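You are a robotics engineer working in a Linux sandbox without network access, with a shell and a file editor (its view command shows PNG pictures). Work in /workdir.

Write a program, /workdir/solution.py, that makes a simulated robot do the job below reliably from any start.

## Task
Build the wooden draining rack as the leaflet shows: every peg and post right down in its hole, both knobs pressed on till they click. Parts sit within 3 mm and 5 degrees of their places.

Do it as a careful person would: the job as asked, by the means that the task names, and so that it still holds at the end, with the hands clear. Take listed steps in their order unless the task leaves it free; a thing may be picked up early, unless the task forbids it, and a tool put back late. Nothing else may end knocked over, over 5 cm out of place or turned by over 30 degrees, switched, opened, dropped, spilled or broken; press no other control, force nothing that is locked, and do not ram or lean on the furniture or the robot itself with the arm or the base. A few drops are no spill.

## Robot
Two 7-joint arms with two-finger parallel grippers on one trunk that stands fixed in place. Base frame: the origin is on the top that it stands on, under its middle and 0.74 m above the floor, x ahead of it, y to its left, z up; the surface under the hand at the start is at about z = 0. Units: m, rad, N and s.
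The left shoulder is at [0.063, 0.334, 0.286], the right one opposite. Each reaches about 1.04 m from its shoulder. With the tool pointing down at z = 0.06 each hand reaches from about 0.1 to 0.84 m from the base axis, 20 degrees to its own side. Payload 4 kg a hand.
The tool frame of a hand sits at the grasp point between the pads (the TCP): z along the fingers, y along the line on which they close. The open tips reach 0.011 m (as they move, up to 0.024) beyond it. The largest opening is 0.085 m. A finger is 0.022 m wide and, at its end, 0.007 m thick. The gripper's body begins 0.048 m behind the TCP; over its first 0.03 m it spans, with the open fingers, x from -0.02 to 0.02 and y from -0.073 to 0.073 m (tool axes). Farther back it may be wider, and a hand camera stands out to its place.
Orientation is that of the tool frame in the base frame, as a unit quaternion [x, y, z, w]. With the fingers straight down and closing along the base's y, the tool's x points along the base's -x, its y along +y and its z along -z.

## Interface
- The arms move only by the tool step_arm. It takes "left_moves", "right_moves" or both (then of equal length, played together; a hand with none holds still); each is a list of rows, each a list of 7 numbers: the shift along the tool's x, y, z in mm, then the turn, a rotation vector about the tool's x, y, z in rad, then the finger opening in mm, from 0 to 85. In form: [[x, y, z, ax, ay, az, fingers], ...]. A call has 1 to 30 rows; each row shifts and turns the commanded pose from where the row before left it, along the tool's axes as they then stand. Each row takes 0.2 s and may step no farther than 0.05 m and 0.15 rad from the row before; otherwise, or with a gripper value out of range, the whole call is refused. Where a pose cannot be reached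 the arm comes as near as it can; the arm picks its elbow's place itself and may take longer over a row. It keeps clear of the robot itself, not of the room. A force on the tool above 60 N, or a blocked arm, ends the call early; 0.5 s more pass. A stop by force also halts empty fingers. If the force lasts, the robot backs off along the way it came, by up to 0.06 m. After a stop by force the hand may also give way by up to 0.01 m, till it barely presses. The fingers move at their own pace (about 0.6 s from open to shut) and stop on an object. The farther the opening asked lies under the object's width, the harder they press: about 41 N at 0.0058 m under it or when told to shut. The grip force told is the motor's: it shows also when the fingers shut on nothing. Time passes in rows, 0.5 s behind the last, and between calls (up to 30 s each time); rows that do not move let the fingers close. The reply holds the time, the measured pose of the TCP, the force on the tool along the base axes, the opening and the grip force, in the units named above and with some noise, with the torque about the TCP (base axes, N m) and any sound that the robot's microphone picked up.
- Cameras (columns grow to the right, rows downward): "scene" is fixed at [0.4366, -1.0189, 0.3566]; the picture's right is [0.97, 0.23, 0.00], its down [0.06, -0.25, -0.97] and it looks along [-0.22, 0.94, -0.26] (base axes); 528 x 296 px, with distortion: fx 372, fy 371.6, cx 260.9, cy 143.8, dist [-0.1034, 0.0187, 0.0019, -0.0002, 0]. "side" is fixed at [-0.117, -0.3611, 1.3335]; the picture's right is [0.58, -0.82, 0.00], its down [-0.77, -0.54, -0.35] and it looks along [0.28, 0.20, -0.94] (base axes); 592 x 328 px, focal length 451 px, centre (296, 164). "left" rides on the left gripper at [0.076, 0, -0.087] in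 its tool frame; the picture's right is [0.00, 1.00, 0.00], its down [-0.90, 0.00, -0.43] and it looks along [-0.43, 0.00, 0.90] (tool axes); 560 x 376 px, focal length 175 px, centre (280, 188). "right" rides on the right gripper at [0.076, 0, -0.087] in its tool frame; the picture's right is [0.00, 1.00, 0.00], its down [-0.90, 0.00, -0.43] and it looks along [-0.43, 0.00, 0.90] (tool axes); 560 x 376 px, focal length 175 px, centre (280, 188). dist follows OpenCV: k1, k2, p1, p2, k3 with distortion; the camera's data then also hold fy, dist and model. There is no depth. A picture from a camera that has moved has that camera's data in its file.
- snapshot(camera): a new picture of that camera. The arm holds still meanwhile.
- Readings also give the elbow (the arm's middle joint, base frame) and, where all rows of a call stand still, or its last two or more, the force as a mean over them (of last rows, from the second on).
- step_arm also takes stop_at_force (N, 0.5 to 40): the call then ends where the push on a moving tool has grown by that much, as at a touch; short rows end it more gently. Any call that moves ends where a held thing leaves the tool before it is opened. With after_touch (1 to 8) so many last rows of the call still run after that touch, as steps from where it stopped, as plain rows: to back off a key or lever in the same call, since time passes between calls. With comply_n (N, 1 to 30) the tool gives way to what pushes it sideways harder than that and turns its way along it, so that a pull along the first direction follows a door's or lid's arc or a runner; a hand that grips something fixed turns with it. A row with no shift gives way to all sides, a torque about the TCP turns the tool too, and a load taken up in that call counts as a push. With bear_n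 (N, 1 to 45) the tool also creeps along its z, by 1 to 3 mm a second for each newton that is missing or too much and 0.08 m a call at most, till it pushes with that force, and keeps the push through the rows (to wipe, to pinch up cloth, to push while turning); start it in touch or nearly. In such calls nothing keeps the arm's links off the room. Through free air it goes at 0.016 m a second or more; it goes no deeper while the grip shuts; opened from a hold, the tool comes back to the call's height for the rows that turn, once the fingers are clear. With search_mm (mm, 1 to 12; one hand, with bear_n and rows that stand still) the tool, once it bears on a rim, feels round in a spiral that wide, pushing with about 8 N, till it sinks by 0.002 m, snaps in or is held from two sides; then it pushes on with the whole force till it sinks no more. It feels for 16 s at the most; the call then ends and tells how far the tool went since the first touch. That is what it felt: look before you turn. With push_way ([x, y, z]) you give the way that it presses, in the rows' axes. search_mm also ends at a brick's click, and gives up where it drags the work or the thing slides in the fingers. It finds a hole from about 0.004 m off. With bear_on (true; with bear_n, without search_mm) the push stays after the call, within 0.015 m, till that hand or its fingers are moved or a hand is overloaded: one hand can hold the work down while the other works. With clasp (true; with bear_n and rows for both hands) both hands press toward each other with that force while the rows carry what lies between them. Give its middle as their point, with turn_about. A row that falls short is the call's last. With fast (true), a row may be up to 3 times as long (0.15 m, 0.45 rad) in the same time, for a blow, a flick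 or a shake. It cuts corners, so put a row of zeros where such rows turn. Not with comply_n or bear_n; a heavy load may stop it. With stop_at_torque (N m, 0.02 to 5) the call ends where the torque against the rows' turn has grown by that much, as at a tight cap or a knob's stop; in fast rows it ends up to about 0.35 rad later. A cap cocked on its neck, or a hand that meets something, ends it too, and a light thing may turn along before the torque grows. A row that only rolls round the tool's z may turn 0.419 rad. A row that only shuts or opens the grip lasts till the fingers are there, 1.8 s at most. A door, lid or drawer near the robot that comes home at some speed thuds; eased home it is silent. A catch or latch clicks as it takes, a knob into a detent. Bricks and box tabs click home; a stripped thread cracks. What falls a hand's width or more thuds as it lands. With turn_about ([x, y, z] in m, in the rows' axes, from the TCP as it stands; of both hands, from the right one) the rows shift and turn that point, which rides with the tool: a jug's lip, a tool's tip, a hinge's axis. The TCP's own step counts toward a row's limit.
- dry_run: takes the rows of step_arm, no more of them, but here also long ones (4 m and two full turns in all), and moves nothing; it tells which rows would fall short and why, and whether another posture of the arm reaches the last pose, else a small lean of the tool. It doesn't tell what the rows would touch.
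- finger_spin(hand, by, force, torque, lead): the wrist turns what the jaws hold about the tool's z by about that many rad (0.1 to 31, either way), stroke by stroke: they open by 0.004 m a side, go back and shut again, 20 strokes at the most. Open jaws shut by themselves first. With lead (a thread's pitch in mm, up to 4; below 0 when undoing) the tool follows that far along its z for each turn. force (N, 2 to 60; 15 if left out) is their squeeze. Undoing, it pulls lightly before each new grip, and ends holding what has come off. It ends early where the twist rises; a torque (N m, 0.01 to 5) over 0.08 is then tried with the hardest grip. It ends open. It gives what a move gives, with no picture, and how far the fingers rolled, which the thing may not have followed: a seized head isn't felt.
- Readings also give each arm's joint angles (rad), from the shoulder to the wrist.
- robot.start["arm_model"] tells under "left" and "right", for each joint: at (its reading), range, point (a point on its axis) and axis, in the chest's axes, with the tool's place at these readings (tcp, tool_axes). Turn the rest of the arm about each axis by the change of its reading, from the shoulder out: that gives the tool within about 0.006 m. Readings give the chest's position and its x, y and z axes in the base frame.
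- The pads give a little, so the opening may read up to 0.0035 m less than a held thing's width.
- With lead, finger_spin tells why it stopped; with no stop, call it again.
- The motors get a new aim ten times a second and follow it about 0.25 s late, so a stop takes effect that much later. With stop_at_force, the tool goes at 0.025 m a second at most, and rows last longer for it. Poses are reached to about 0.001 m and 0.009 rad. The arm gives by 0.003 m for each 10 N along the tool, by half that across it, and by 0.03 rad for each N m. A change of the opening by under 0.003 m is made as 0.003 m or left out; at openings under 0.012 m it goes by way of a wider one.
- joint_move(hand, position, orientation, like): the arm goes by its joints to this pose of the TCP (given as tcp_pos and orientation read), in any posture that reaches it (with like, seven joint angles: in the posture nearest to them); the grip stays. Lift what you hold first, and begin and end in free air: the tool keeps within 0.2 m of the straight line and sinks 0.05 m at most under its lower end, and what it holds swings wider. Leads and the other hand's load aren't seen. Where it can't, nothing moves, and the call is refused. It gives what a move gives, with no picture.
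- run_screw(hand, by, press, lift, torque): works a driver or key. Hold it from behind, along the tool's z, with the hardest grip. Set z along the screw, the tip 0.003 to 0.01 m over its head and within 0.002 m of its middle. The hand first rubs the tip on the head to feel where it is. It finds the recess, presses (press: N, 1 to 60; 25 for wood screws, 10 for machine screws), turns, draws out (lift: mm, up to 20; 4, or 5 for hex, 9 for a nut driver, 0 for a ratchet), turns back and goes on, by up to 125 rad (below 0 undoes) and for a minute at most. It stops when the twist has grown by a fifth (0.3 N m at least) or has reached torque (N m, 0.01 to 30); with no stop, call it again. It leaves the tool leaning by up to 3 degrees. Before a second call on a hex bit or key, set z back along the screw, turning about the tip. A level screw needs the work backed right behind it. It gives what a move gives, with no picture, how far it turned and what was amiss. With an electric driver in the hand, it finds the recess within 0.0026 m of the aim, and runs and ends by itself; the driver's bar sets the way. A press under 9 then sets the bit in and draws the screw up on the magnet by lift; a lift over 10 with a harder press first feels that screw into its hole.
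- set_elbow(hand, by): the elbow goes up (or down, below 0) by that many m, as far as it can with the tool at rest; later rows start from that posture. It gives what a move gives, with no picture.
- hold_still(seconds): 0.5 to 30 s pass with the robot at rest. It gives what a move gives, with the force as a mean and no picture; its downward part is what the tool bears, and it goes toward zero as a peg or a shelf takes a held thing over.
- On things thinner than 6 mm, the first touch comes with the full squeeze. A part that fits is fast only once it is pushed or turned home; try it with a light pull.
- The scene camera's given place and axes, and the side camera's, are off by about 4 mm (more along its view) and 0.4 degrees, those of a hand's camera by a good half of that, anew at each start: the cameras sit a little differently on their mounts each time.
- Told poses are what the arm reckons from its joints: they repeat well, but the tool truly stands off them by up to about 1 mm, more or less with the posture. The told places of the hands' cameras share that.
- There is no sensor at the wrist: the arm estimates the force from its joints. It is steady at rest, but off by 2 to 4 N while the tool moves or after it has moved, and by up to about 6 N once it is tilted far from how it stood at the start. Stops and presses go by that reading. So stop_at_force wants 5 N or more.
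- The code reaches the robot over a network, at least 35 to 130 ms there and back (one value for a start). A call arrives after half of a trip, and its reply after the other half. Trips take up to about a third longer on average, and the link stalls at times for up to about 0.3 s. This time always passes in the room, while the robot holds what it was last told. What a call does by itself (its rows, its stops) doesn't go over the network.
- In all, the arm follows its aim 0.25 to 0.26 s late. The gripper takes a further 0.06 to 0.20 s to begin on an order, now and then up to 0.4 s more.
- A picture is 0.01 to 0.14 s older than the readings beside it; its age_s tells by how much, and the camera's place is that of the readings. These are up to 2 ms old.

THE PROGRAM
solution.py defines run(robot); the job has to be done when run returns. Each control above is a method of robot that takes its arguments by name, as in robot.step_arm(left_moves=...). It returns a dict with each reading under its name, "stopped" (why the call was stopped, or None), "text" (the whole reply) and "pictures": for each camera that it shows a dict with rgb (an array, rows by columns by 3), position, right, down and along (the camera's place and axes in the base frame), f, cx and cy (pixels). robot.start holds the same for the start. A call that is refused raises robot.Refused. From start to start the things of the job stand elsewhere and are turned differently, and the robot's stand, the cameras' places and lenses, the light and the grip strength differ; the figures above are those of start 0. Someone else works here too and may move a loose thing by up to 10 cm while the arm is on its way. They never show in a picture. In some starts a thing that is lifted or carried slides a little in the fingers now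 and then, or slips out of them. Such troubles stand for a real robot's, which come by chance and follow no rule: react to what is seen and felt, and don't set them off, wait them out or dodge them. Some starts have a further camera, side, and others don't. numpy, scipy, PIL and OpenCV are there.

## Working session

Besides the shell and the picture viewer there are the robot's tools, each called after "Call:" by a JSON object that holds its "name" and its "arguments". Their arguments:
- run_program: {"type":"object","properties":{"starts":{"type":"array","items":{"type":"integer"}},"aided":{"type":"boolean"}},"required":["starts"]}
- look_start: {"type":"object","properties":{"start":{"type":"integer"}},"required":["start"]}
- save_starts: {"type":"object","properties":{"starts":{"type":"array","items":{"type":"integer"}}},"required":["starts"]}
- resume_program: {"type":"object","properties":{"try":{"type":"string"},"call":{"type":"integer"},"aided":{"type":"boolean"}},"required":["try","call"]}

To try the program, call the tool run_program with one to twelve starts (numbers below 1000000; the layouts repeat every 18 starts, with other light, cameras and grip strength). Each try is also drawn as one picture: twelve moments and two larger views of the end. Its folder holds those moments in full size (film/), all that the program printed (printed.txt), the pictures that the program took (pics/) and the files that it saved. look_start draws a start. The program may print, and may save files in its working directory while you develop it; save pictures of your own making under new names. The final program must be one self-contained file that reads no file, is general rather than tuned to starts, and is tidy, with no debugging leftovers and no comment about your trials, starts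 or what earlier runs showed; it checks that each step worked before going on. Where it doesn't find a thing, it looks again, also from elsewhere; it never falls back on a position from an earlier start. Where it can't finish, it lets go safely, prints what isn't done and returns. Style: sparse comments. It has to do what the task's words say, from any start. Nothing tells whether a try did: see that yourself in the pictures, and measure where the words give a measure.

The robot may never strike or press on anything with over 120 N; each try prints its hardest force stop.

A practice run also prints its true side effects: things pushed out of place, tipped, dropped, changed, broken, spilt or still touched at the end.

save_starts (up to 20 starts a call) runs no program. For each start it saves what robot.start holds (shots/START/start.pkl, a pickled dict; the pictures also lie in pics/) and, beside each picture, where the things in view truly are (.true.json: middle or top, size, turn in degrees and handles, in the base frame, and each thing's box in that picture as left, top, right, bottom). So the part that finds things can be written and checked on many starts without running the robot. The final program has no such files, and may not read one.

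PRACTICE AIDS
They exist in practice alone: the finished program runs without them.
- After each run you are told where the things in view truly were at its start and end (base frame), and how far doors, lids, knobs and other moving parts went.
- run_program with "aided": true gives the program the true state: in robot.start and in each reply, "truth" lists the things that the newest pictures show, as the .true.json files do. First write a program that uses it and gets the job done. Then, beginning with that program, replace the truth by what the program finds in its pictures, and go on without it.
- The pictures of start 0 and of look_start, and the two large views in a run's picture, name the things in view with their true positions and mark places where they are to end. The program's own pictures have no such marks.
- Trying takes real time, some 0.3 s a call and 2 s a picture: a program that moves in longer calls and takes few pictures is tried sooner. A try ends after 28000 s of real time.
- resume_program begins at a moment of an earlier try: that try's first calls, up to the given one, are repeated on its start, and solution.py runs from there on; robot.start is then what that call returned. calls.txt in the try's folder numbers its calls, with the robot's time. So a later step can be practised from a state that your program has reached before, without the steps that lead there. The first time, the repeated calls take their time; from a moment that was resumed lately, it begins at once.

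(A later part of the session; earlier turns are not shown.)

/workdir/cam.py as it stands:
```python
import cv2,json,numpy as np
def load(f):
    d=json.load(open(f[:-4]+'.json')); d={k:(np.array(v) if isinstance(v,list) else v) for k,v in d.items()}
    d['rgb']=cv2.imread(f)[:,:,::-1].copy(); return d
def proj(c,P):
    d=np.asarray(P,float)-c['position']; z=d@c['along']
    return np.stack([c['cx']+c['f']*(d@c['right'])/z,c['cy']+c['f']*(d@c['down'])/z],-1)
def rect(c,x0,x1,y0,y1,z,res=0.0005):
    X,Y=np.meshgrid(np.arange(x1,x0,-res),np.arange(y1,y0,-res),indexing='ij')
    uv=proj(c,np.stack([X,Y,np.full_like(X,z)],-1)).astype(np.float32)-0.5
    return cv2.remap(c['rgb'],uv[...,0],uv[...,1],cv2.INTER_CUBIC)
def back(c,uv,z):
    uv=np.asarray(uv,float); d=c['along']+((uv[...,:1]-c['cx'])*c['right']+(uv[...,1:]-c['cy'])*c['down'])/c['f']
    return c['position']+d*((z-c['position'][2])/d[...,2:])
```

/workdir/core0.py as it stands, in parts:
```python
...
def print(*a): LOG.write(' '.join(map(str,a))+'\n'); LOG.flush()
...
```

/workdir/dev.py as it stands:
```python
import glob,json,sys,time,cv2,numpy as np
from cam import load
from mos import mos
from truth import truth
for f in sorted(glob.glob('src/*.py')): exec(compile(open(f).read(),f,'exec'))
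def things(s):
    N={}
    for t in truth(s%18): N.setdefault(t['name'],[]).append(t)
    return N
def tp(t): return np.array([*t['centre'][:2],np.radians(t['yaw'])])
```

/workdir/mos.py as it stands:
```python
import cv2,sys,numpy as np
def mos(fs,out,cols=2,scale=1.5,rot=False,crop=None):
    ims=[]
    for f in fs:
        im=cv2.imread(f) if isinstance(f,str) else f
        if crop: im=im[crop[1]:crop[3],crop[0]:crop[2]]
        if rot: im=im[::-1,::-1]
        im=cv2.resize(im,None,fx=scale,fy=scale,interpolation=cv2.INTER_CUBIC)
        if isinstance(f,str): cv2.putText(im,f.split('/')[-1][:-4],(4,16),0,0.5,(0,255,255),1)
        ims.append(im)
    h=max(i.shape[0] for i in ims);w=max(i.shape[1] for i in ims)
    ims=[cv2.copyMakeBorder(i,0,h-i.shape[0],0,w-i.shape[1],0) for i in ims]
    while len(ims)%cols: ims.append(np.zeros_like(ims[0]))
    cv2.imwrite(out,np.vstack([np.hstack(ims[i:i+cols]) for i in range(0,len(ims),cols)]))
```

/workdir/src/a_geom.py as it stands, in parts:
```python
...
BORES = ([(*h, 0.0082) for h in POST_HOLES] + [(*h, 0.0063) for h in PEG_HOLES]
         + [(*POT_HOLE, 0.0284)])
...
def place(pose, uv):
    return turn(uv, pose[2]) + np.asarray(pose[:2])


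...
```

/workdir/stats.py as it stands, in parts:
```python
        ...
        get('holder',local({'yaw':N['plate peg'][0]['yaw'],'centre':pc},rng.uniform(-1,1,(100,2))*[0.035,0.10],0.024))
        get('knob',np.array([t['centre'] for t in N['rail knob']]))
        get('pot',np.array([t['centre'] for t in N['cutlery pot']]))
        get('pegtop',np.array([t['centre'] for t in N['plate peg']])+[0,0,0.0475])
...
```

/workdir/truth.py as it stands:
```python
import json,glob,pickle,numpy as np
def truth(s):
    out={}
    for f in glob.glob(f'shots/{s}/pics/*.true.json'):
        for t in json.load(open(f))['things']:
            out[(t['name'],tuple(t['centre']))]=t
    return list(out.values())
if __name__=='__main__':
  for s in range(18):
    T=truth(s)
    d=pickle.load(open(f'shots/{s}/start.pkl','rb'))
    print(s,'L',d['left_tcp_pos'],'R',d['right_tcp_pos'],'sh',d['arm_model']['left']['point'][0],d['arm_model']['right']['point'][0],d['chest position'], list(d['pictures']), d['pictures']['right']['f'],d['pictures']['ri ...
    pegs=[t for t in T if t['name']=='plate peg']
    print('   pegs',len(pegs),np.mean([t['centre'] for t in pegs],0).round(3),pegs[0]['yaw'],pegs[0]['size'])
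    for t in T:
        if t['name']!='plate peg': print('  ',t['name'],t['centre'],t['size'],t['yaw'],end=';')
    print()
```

View /workdir/start0/pics/000_scene.png

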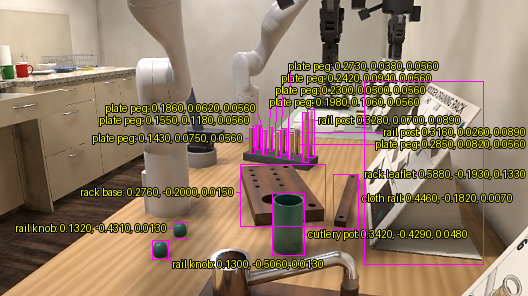

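View /workdir/viz/b.png

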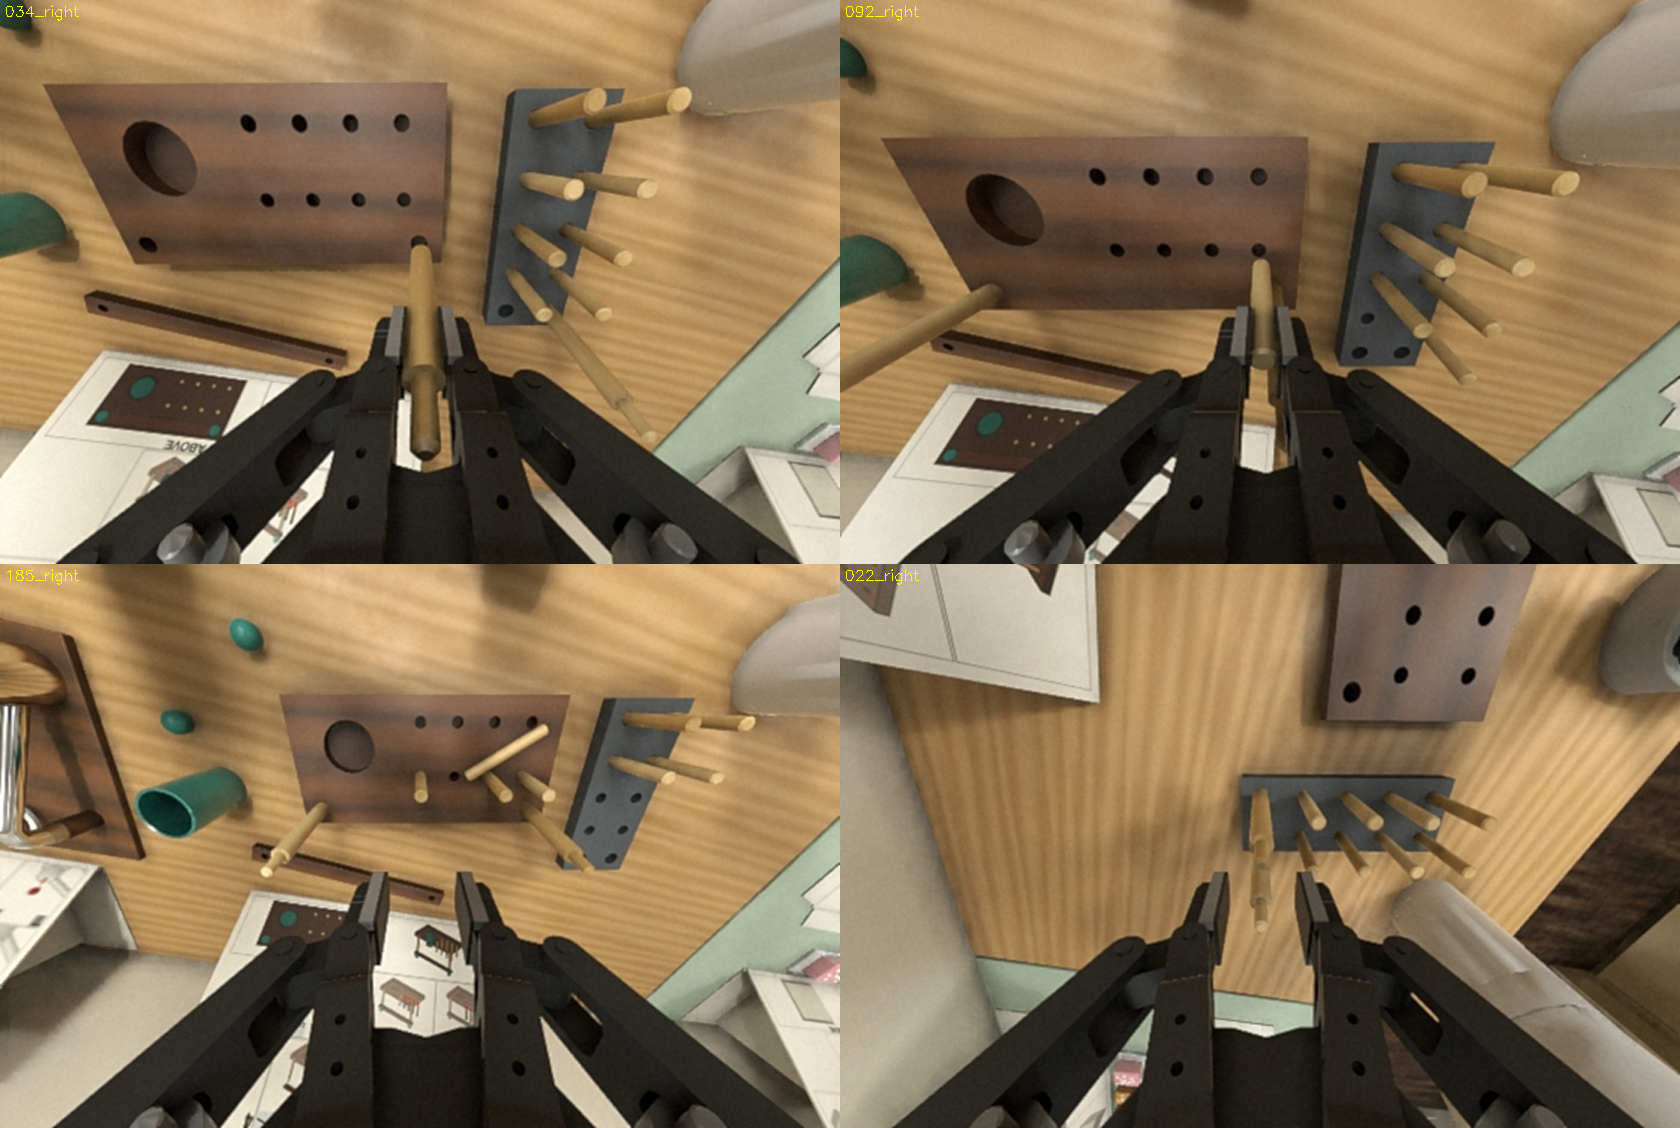

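```bash
cd /workdir && sed -n 8,60p runs/008_start22/log.txt | cut -c1-220
```

```text
cal [-0.00174306  0.00017691  0.00072788 -0.00365959  0.00334019  0.00162288] [ 0.23722456 -0.02323678 -1.35835998] 0.16698529491861555
r t=25.6 [250. 200. 280.] 3.14 0.00 e [-0.2  0.1  0.2] [-6.  4. -2.] F [-0.2 -1.7 -1.2] g 0.0852 0.0  
r t=26.6 [250. 200. 280.] 3.14 0.00 e [-0.3  0.1  0. ] [-2.  2. -2.] F [ 0.5 -2.1  0.2] g 0.0852 0.0  
10
holder [0.226      0.2238     0.20943951] [0.22539425 0.22574779 0.21410472] 0.8888888888888888
r t=34.8 [318.1 222.9 260. ] -1.36 0.00 e [-0.5  0.4 -1. ] [1. 2. 4.] F [-1.1 -1.1  1.4] g 0.0324 0.0  
r t=35.8 [318.1 222.9 210. ] -1.36 0.00 e [ 0.4  0.1 -0.3] [3. 3. 7.] F [-0.9 -1.7  1.2] g 0.0324 0.0  
holder [0.22545378 0.22568484 0.21645171] 0.7888888888888889
r t=36.8 [317.8 222.9 210.3] -1.36 0.00 e [-0.4 -0.4 -1.2] [1. 2. 6.] F [ 0.  -0.9  0.4] g 0.0324 0.0  
r t=40.7 [317.8 222.9 128. ] -1.36 0.00 e [-0.  -0.1 -1.4] [1. 2. 6.] F [-0.6 -1.2  2.1] g 0.0324 0.1  {'stop_at_force': 8}
r t=42.3 [317.8 222.9 128. ] -1.36 0.00 e [ 0.1 -0.  -0.9] [1. 2. 6.] F [-0.3 -1.1  2.5] g 0.0156 33.7  
r t=43.7 [317.8 222.9 158. ] -1.36 0.00 e [-0.   0.4 -0.7] [1. 2. 6.] F [ 0.1 -0.2 -1.4] g 0.0156 34.0  
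r t=45.1 [317.8 222.9 300. ] -1.36 0.00 e [-0.3 -0.4 -0.9] [1. 2. 6.] F [-0.7 -1.1 -0.2] g 0.0156 34.1  
r t=53.7 [261.1 112.8 300. ] 3.35 0.00 e [ 0.5 -0.1 -0.4] [ 2. -4. -2.] F [ 1.5 -0.1  0.4] g 0.0156 33.9  
r t=54.9 [261.1 112.8 185. ] 3.35 0.00 e [-0.3  0.3 -0.4] [ 2. -4. -4.] F [ 0.1 -1.   0.7] g 0.0156 33.6  
base [ 0.23671283 -0.02322321 -1.35834472] 0.8688524590163934
r t=55.9 [260.8 112.6 154.4] 3.35 0.00 e [-0.  -0.1 -0.5] [ 0. -4. -4.] F [ 0.1 -1.1  1.2] g 0.0156 34.2  
r t=56.7 [260.6 113.  152.5] 3.35 0.00 e [ 0.  -0.7 -1.1] [ 0. -4. -4.] F [ 1.3 -0.8  1.6] g 0.0156 33.9  
r t=58.6 [260.6 113.  122. ] 3.35 0.00 e [ 0.1  0.5 27. ] [ 0. -4. -4.] F [-0.5 -1.9  2. ] g 0.0156 33.9 stopped in row 6 (right hand): the force on the tool changed by as much as was asked; the commanded pose now lies o
     ["stopped in row 6 (right hand): the force on the tool changed by as much as was asked; the commanded pose now lies on the row's line, as far along as the tool got"]
ZZ 0 0.02099999999999999
r t=68.7 [260.7 113.5 149. ] 3.35 0.00 e [  2.6  -2.1 -20.2] [ 9. -9.  2.] F [-0.1 -2.6  4.7] g 0.0156 33.9 stopped in row 3 (right hand): it sank and bears again, or is held from two sides; the commanded pose is now the
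     ['the right tool went since the first touch: [0.0026, -0.0021, -0.0203]', 'stopped in row 3 (right hand): it sank and bears again, or is held from two sides; the commanded pose is now the measured one']
ZZ 0 0.0007999999999999952
r t=70.0 [263.3 111.4 128.8] 3.35 0.01 e [-0.1  0.  -0.1] [6. 1. 0.] F [ 0.1 -2.   3.4] g 0.0324 0.0  
r t=71.2 [263.3 111.4 260. ] 3.35 0.01 e [-0.6 -0.6  0.2] [11. -0. -2.] F [ 1.3  0.5 -1.1] g 0.0324 0.0  
r t=72.2 [263.3 111.4 260. ] 3.35 0.01 e [-0.7 -0.6 -0.3] [6. 1. 0.] F [ 1.   0.7 -0.5] g 0.0324 0.0  
[([0.262, 0.111, 0.091], 0, [0.01, 0.171])]
r t=80.8 [308.5 267.  260. ] -1.35 0.01 e [-0.  -1.   1.2] [-0. -4. -4.] F [-1.9 -2.9  0.3] g 0.0324 0.1  
r t=81.9 [308.5 267.  210. ] -1.35 0.01 e [-0.9 -0.7  1.7] [ 1. -3. -1.] F [ 0.7 -2.1  1.2] g 0.0324 0.2  
holder [0.22545709 0.22523282 0.21347067] 0.7888888888888889
r t=82.8 [309.6 267.  208.3] -1.35 0.01 e [-0.2 -0.5  1. ] [ 1. -3. -4.] F [-0.9 -0.9  0.1] g 0.0324 0.0  
r t=86.6 [309.6 267.  128. ] -1.35 0.01 e [-0.4 -0.3  0.3] [ 1. -3. -4.] F [ 0.4 -1.1  3. ] g 0.0324 0.0  {'stop_at_force': 8}
r t=88.2 [309.6 267.  128. ] -1.35 0.01 e [-0.3 -0.2  0.8] [ 1. -3. -4.] F [-0.3 -0.7  3. ] g 0.0156 33.9  
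r t=89.7 [309.6 267.  158. ] -1.35 0.01 e [ 0.2 -0.7  0.9] [ 1. -3. -4.] F [ 0.  -1.7  0.1] g 0.0156 33.6  
r t=91.2 [309.6 267.  300. ] -1.35 0.01 e [ 0.6 -1.8  0.6] [ 2. -1. -4.] F [-0.6 -0.1 -0.1] g 0.0156 33.9  
r t=99.8 [ 314.5 -137.4  300. ] 3.35 0.01 e [-1.3 -1.6 -0.7] [ 7. -1. -2.] F [0.2 0.4 0.2] g 0.0156 33.6  
r t=101.1 [ 314.5 -137.4  185. ] 3.35 0.01 e [-0.9 -1.3 -1. ] [ 7. -3. -4.] F [-0.1 -2.1  2.3] g 0.0156 33.7  
base [ 0.23715554 -0.0229393  -1.35833742] 0.8852459016393442
r t=102.1 [ 315.9 -135.8  155. ] 3.35 0.01 e [-1.5 -0.7 -0.9] [ 5. -1. -4.] F [ 0.1 -1.   1.5] g 0.0156 33.3  
r t=102.9 [ 316.5 -136.4  152.9] 3.35 0.01 e [-0.7 -0.9 -0.8] [ 7. -3. -4.] F [-1.   0.1  2.5] g 0.0156 33.7  
r t=104.6 [ 316.5 -136.4  122. ] 3.35 0.01 e [-0.3 -0.5 28.8] [ 7. -1. -4.] F [-1.4  0.   2.1] g 0.0156 33.6 stopped in row 5 (right hand): the force on the tool changed by as much as was asked; the commanded pose now li
     ["stopped in row 5 (right hand): the force on the tool changed by as much as was asked; the commanded pose now lies on the row's line, as far along as the tool got"]
ZZ 1 0.022799999999999987
r t=114.6 [ 316.2 -136.9  150.8] 3.35 0.02 e [  4.9  -0.6 -20. ] [  3. -11.   2.] F [-1.5 -1.8  2.6] g 0.0156 33.6 stopped in row 3 (right hand): it sank and bears again, or is held from two sides; the commanded pose is 
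     ['the right tool went since the first touch: [0.0057, -0.0008, -0.0201]', 'stopped in row 3 (right hand): it sank and bears again, or is held from two sides; the commanded pose is now the measured one']
ZZ 1 0.002799999999999997
r t=115.9 [ 321.1 -137.5  130.8] 3.35 0.03 e [ 0.   0.  -0.1] [1. 0. 0.] F [-0.8 -1.4  1. ] g 0.0324 0.1  
r t=117.1 [ 321.1 -137.5  260. ] 3.35 0.03 e [-0.7  0.4 -0.9] [ 3. -2.  2.] F [ 0.5 -0.7 -0.3] g 0.0324 0.1  
r t=118.1 [ 321.1 -137.5  260. ] 3.35 0.03 e [-0.6  0.4 -1. ] [1. 0. 0.] F [ 0.9 -0.9 -0.4] g 0.0324 0.1  
[([0.316, -0.138, 0.091], 0, [0.01, 0.171])]
r t=126.8 [274.2 212.8 260. ] -1.36 0.03 e [-0.   0.7 -0.2] [ 0. -0. -1.] F [-0.2 -2.2  2.1] g 0.0324 0.0  
r t=128.0 [274.2 212.8 150. ] -1.36 0.03 e [-0.   0.6 -1.2] [-0.  3.  2.] F [-0.2  0.   1.3] g 0.0324 0.0  
```

```bash
cd /workdir && python3 -c "
import pickle,numpy as np
for s in (0,7):
  d=pickle.load(open(f'shots/{s}/start.pkl','rb'))
  print(list(d))
  print(d['arm_model']['right'])
"; grep -h -o "\[.\{0,30\}\(reach\|short\).\{0,300\}" runs/*/log.txt runs/*/printed.txt | cut -c1-330 | head -8; cat t1.py; python3 truth.py | cut -c1-520 | grep -v "^ *[0-9]* L" | head -0
```

```text
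['stopped', 'text', 'clock', 'left_tcp_pos', 'left_orientation', 'left_wrist_force', 'left_moment', 'left_finger_gap', 'left_gripper_force', 'left_joint angles', 'left_elbow', 'right_tcp_pos', 'right_orientation', 'right_wrist_force', 'right_moment', 'right_finger_gap', 'right_gripper_force', 'right_joint angles', 'right_elbow', 'chest position', 'chest axes', 'pictures', 'arm_model']
{'at': [1.90642, -0.63949, 1.30586, 1.71863, 0.6154, 1.60518, 2.50455], 'range': [[-3.05433, 3.05433], [-2.19911, 2.19911], [-3.05433, 3.05433], [0.03491, 2.53073], [-3.05433, 3.05433], [-2.04204, 2.04204], [-3.05433, 3.05433]], 'point': [[0.06, -0.33, -0.1283], [0.0651, -0.3282, 0.0], [0.1124, -0.4447, 0.1689], [0.1506, -0.5591, 0.3413], [0.315, -0.4313, 0.3526], [0.4, -0.3682, 0.3564], [0.4003, -0.3681, 0.189]], 'axis': [[0.0, 0.0, 1.0], [-0.9442, -0.3294, 0.0], [-0.1965, 0.5635, -0.8024], [-0.5022, 0.645, 0.5759], [-0.8039, -0.5936, -0.0363], [-0.594, 0.8045, -0.0011], [-0.0021, -0.0002, 1.0]], 'slides': [False, False, False, False, False, False, False], 'tcp': [0.4006, -0.368, 0.0469], 'tool_axes': [[-1.0, 0.0011, -0.0021], [0.0011, 1.0, 0.0002], [0.0021, 0.0002, -1.0]]}
['stopped', 'text', 'clock', 'left_tcp_pos', 'left_orientation', 'left_wrist_force', 'left_moment', 'left_finger_gap', 'left_gripper_force', 'left_joint angles', 'left_elbow', 'right_tcp_pos', 'right_orientation', 'right_wrist_force', 'right_moment', 'right_finger_gap', 'right_gripper_force', 'right_joint angles', 'right_elbow', 'chest position', 'chest axes', 'pictures', 'arm_model']
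{'at': [0.11711, 0.48485, 0.81297, 1.3645, -0.35064, 1.43885, -2.46109], 'range': [[-3.05433, 3.05433], [-2.19911, 2.19911], [-3.05433, 3.05433], [0.03491, 2.53073], [-3.05433, 3.05433], [-2.04204, 2.04204], [-3.05433, 3.05433]], 'point': [[0.06, -0.33, -0.1283], [0.0606, -0.3353, 0.0], [0.1587, -0.3302, 0.1862], [0.2597, -0.3139, 0.3702], [0.4235, -0.4394, 0.3404], [0.5051, -0.5055, 0.3264], [0.5054, -0.505, 0.159]], 'axis': [[0.0, 0.0, 1.0], [-0.1169, 0.9931, 0.0], [-0.4628, -0.0545, -0.8848], [0.5579, 0.7578, -0.3385], [-0.7691, 0.6253, 0.1322], [0.6311, 0.7757, 0.0022], [-0.0009, -0.0021, 1.0]], 'slides': [False, False, False, False, False, False, False], 'tcp': [0.5055, -0.5047, 0.0169], 'tool_axes': [[-1.0, 0.0023, -0.0009], [0.0023, 1.0, 0.0021], [0.0009, 0.0021, -1.0]]}
['right hand out of reach, approached as far as the arm can: row 1']
['left hand out of reach, approached as far as the arm can: row 1']
['right hand out of reach, approached as far as the arm can: row 1']
['left hand out of reach, approached as far as the arm can: row 1']
['right hand out of reach, approached as far as the arm can: row 1']
['left hand out of reach, approached as far as the arm can: row 1']
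['right hand out of reach, approached as far as the arm can: row 1']
['left hand out of reach, approached as far as the arm can: row 1']
from dev import *
S=Sheet(0.003)
out=[]
for d in sorted(glob.glob('runs/007*')):
    s=int(d.split('start')[1]);N=things(s)
    fs=sorted(glob.glob(d+'/pics/*t.png'))[2:]
    t0=time.time()
    V=[View(load(f),0.085,np.zeros(6)) for f in fs]
    sv=V[0:4]+V[7:11]
    b=tp(N['rack base'][0])
    W=S.mosaic(sv,'wood',0.03);W2=S.mosaic(sv,'wood',0.012);H=S.mosaic(sv,'slate',0.02);T=S.mosaic(sv,'table',0);K=S.mosaic(sv,'teal',0.012)
    out.append((np.stack([H+K,T*0.5+K,W],-1).clip(0,1)*255).astype(np.uint8)[::-1,::-1])
    pc=np.mean([t['centre'] for t in N['plate peg']+N['rail post']],0)
    print(s,'t',round(time.time()-t0,1))
    for nm,im,size,tr in (('base',W,BASE,b),('rail',W2,RAIL,tp(N['cloth rail'][0])),('holder',H,HOLDER,np.r_[pc[:2],np.radians(N['plate peg'][0]['yaw']+90)])):
        r=S.rectangles(im,size,3); print('  ',nm,[round(float(x[0]),2) for x in r],((r[0][1]-tr)[:2]*1000).round(0),np.degrees(wrap(2*(r[0][1][2]-tr[2]))/2).round(1))
    for vs in (V[4:7],V[11:14]):
        t0=time.time()
        m,p,e=calibrate(vs,b+[0.002,-0.002,0.01],np.zeros(6)); print('   cal',(m*1000).round(1),((p-b)*1000).round(1),round(e,2),[((BASE_SHAPE.fit([v],p)[0]-p)*1000).round(1).tolist() for v in vs],round(time.time()-t0,1))
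mos(out,'viz/a.png',3,1.1)
```

```bash
cd /workdir && cat > lay.py <<'EOF'
from dev import *
ims=[]
for s in range(18):
    N=things(s); K=330; im=np.full((int(.9*K),int(1.35*K),3),255,np.uint8)
    def P(xy): 
        xy=np.asarray(xy)[...,:2]; return np.round(np.stack([(0.6-xy[...,1])*K,(0.75-xy[...,0])*K],-1)).astype(np.int32)
    for n,L in N.items():
        for t in L:
            a,b=t['size'][0]/2,t['size'][1]/2
            col={'rack base':(30,60,140),'cloth rail':(30,60,140),'rail knob':(140,140,0),'cutlery pot':(140,140,0),'plate peg':(0,150,220),'rail post':(0,0,255)}.get(n,(120,120,120))
            cv2.polylines(im,[P(place(tp(t),[(-a,-b),(a,-b),(a,b),(-a,b)]))],True,col,1)
            if n=='rack base':
                for u,v,r in BORES: cv2.circle(im,tuple(P(place(tp(t),(u,v)))),int(r*K),col,1)
    for c in ((.06,.33),(.06,-.33)): cv2.circle(im,tuple(P(c)),int(.046*K),(0,0,0),1);cv2.circle(im,tuple(P(c)),int(.25*K),(200,200,200),1)
    cv2.circle(im,tuple(P((0,0))),6,(0,0,0),1)
    cv2.putText(im,str(s),(4,16),0,0.6,(0,0,0),1); cv2.rectangle(im,(0,0),im.shape[1::-1],(0,0,0),1); ims.append(im)
mos(ims,'viz/lay.png',4,1)
EOF
python3 lay.py
```

```text
(no output)
```

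View /workdir/viz/lay.png

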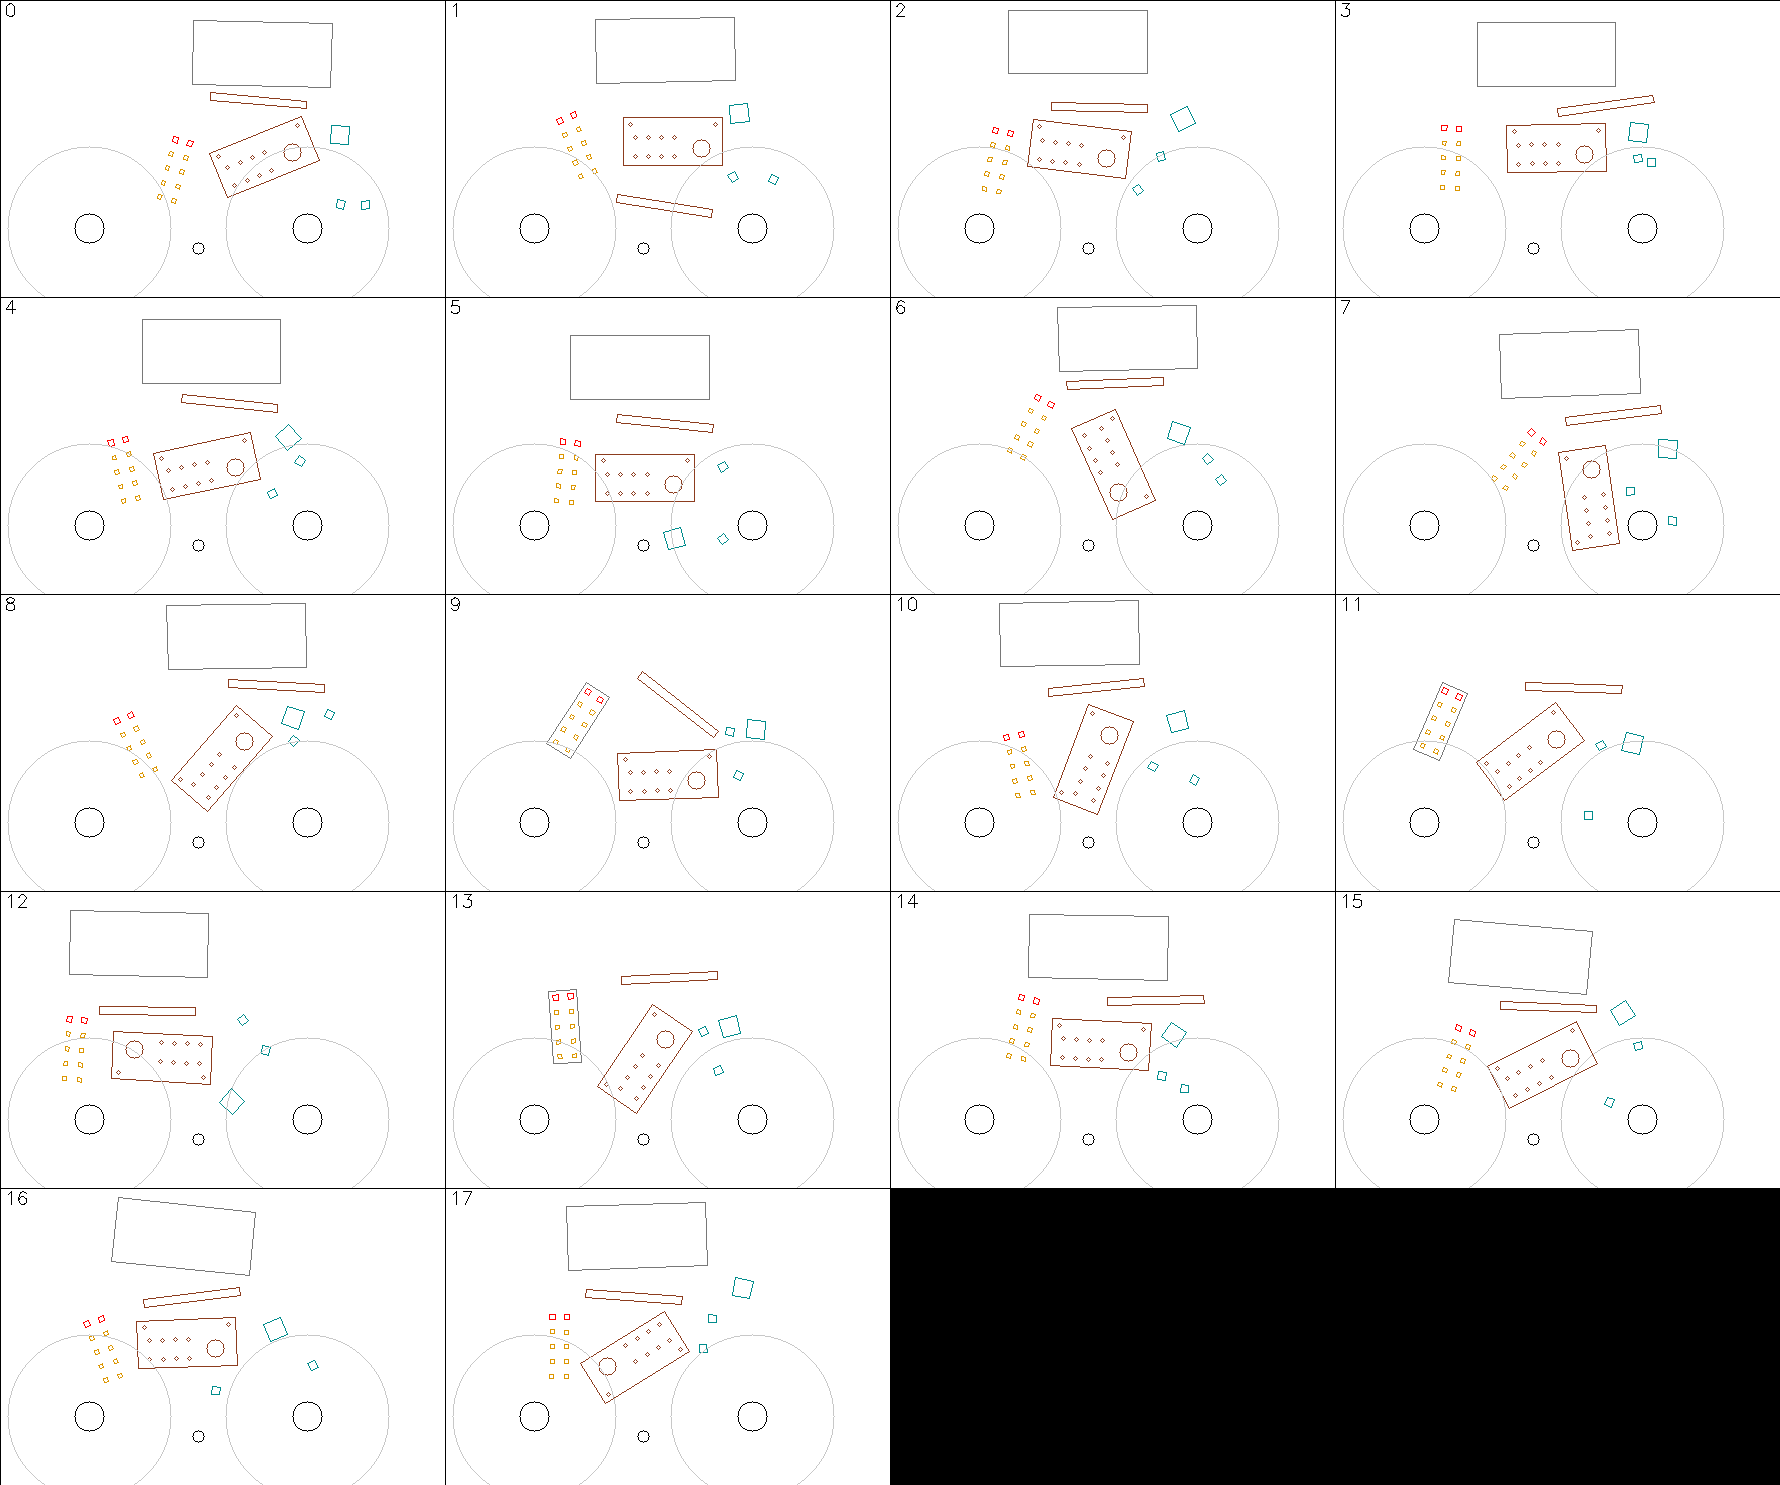

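```bash
cd /workdir && grep -B1 -A2 -h "out of reach" runs/*/log.txt | cut -c1-170 | head -12; grep -l "out of reach" runs/*/*.txt; grep -h -A3 "fall short" runs/*/*.txt | cut -c1-500 | head -6; sed -n 1,3p runs/008_start22/calls.txt | cut -c1-200; cat cam.py | head -12
```

```text
right t=4.3 to [ 0.33 -0.36  0.38] -2.31 0.00 err [-0.6  0.2 -0.4] [-0.003 -0.006  0.003] F [ 0.4 -1.6 -0.3] gap 0.0853 0.0 q [ 0.32 -0.13  0.37  1.74  0.04  1.52 -2.26] 
[ 0.314 -0.122  0.372  1.733  0.044  1.52  -2.258] ['right hand out of reach, approached as far as the arm can: row 1']
left t=8.7 to [0.33 0.36 0.38] -2.09 0.00 err [-0.9 -0.3  0.1] [-0.003 -0.002  0.004] F [ 0.1  1.8 -0.5] gap 0.0853 0.0 q [-0.03 -0.11  0.08  1.72  0.    1.52  2.19] 
[-0.03  -0.103  0.077  1.721  0.007  1.524  2.192] ['left hand out of reach, approached as far as the arm can: row 1']
left t=15.3 to [0.18 0.64 0.4 ] 1.20 0.00 err [-0.3 -0.1  0.5] [-0.001  0.002  0.003] F [-1.6  0.6  0. ] gap 0.0853 0.0 q [-0.63  0.03  0.61  1.53 -0.02  1.59  0.03] 
right t=19.4 to [ 0.3  -0.42  0.36] 0.00 0.15 err [ 0.1  0.2 -0.2] [-0.002  0.004  0.004] F [ 0.7  0.7 -0.3] gap 0.0853 0.0 q [ 0.39 -0.05  0.66  1.74  0.08  1.59  0.27] 
--
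right t=4.5 to [ 0.33 -0.36  0.38] 2.09 -0.00 err [-0.2 -0.5  0.1] [ 0.004 -0.     0.002] F [-0.6 -0.1  0.3] gap 0.0853 0.1 q [-0.52 -0.1  -0.34  1.71 -0.04  1.52  2.26] 
[-0.515 -0.099 -0.346  1.71  -0.035  1.525  2.262] ['right hand out of reach, approached as far as the arm can: row 1']
left t=7.6 to [0.33 0.36 0.38] -2.09 0.00 err [-0.9 -0.3 -0.5] [-0.003 -0.004 -0.003] F [0.7 2.7 0.4] gap 0.0853 0.0 q [-0.4  -0.1  -0.24  1.72 -0.03  1.52  2.25] 
[-0.396 -0.094 -0.248  1.712 -0.023  1.525  2.244] ['left hand out of reach, approached as far as the arm can: row 1']
left t=14.4 to [0.18 0.64 0.4 ] 1.20 0.00 err [-0.2  0.1 -0.8] [ 0.    -0.002 -0.002] F [0.5 0.2 0.1] gap 0.0853 0.1 q [-0.92  0.04  0.31  1.53 -0.01  1.58  0.03] 
runs/006_start18/printed.txt
runs/006_start23/printed.txt
runs/006_start25/printed.txt
runs/006_start30/printed.txt
runs/007_start18/log.txt
runs/007_start19/log.txt
runs/007_start23/log.txt
runs/007_start25/log.txt
runs/007_start26/log.txt
runs/007_start30/log.txt
runs/007_start35/log.txt
runs/007_start45/log.txt
DRY right [0.018, -0.241, 0.02] {'stopped': None, 'text': 'right hand would fall short: row 1 (row 1: joint 4 at its end (1 is at the shoulder); short by 0.177 m and 0.0 rad; no clear posture reaches the last pose from here; it does with the tool turned by [-0.524, 0.0, 0.0] rad about the base axes)', 'right hand would fall short': 'row 1 (row 1: joint 4 at its end (1 is at the shoulder); short by 0.177 m and 0.0 rad; no clear posture reaches the last pose from here; it does with the tool turned
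DRY right [0.15, -0.33, 0.02] {'stopped': None, 'text': 'right hand would fall short: row 1 (row 1: joint 4 at its end (1 is at the shoulder); short by 0.167 m and 0.0 rad; no clear posture reaches the last pose from here)', 'right hand would fall short': 'row 1 (row 1: joint 4 at its end (1 is at the shoulder); short by 0.167 m and 0.0 rad; no clear posture reaches the last pose from here)'}
DRY right [0.3, 0, 0.1] {'stopped': None, 'text': 'right hand would fall short: row 1 (row 1: joint 6, 7 at its end (1 is at the shoulder); short by 0.06 m and 0.977 rad; another posture of the arm reaches the last pose)', 'right hand would fall short': 'row 1 (row 1: joint 6, 7 at its end (1 is at the shoulder); short by 0.06 m and 0.977 rad; another posture of the arm reaches the last pose)'}
DRY right [0.3, 0, 0.1] {'stopped': None, 'text': 'every row is in reach', 'every row is in reach': ''}
DRY left [0.018, -0.241, 0.1] {'stopped': None, 'text': "left hand would fall short: row 1 (row 1: the arm would meet the robot's body; short by 0.398 m and 0.0 rad; no clear posture reaches the last pose from here; it does with the tool turned by [-0.524, 0.0, 0.0] rad about the base axes)", 'left hand would fall short': "row 1 (row 1: the arm would meet the robot's body; short by 0.398 m and 0.0 rad; no clear posture reaches the last pose from here; it does with the tool turned by [-0.524, 0.0
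right t=2.5 to [ 0.346 -0.05   0.513] err [ 0.1 -0.9  0.4] rot [ 0.004 -0.002  0.002] F [ 0.5  2.3 -0.3] gap 0.0853 0.0 stop None []
1 1.0 s step_arm
2 2.2 s step_arm
3 5.8 s step_arm
import cv2,json,numpy as np
def load(f):
    d=json.load(open(f[:-4]+'.json')); d={k:(np.array(v) if isinstance(v,list) else v) for k,v in d.items()}
    d['rgb']=cv2.imread(f)[:,:,::-1].copy(); return d
def proj(c,P):
    d=np.asarray(P,float)-c['position']; z=d@c['along']
    return np.stack([c['cx']+c['f']*(d@c['right'])/z,c['cy']+c['f']*(d@c['down'])/z],-1)
def rect(c,x0,x1,y0,y1,z,res=0.0005):
    X,Y=np.meshgrid(np.arange(x1,x0,-res),np.arange(y1,y0,-res),indexing='ij')
    uv=proj(c,np.stack([X,Y,np.full_like(X,z)],-1)).astype(np.float32)-0.5
    return cv2.remap(c['rgb'],uv[...,0],uv[...,1],cv2.INTER_CUBIC)
def back(c,uv,z):
```

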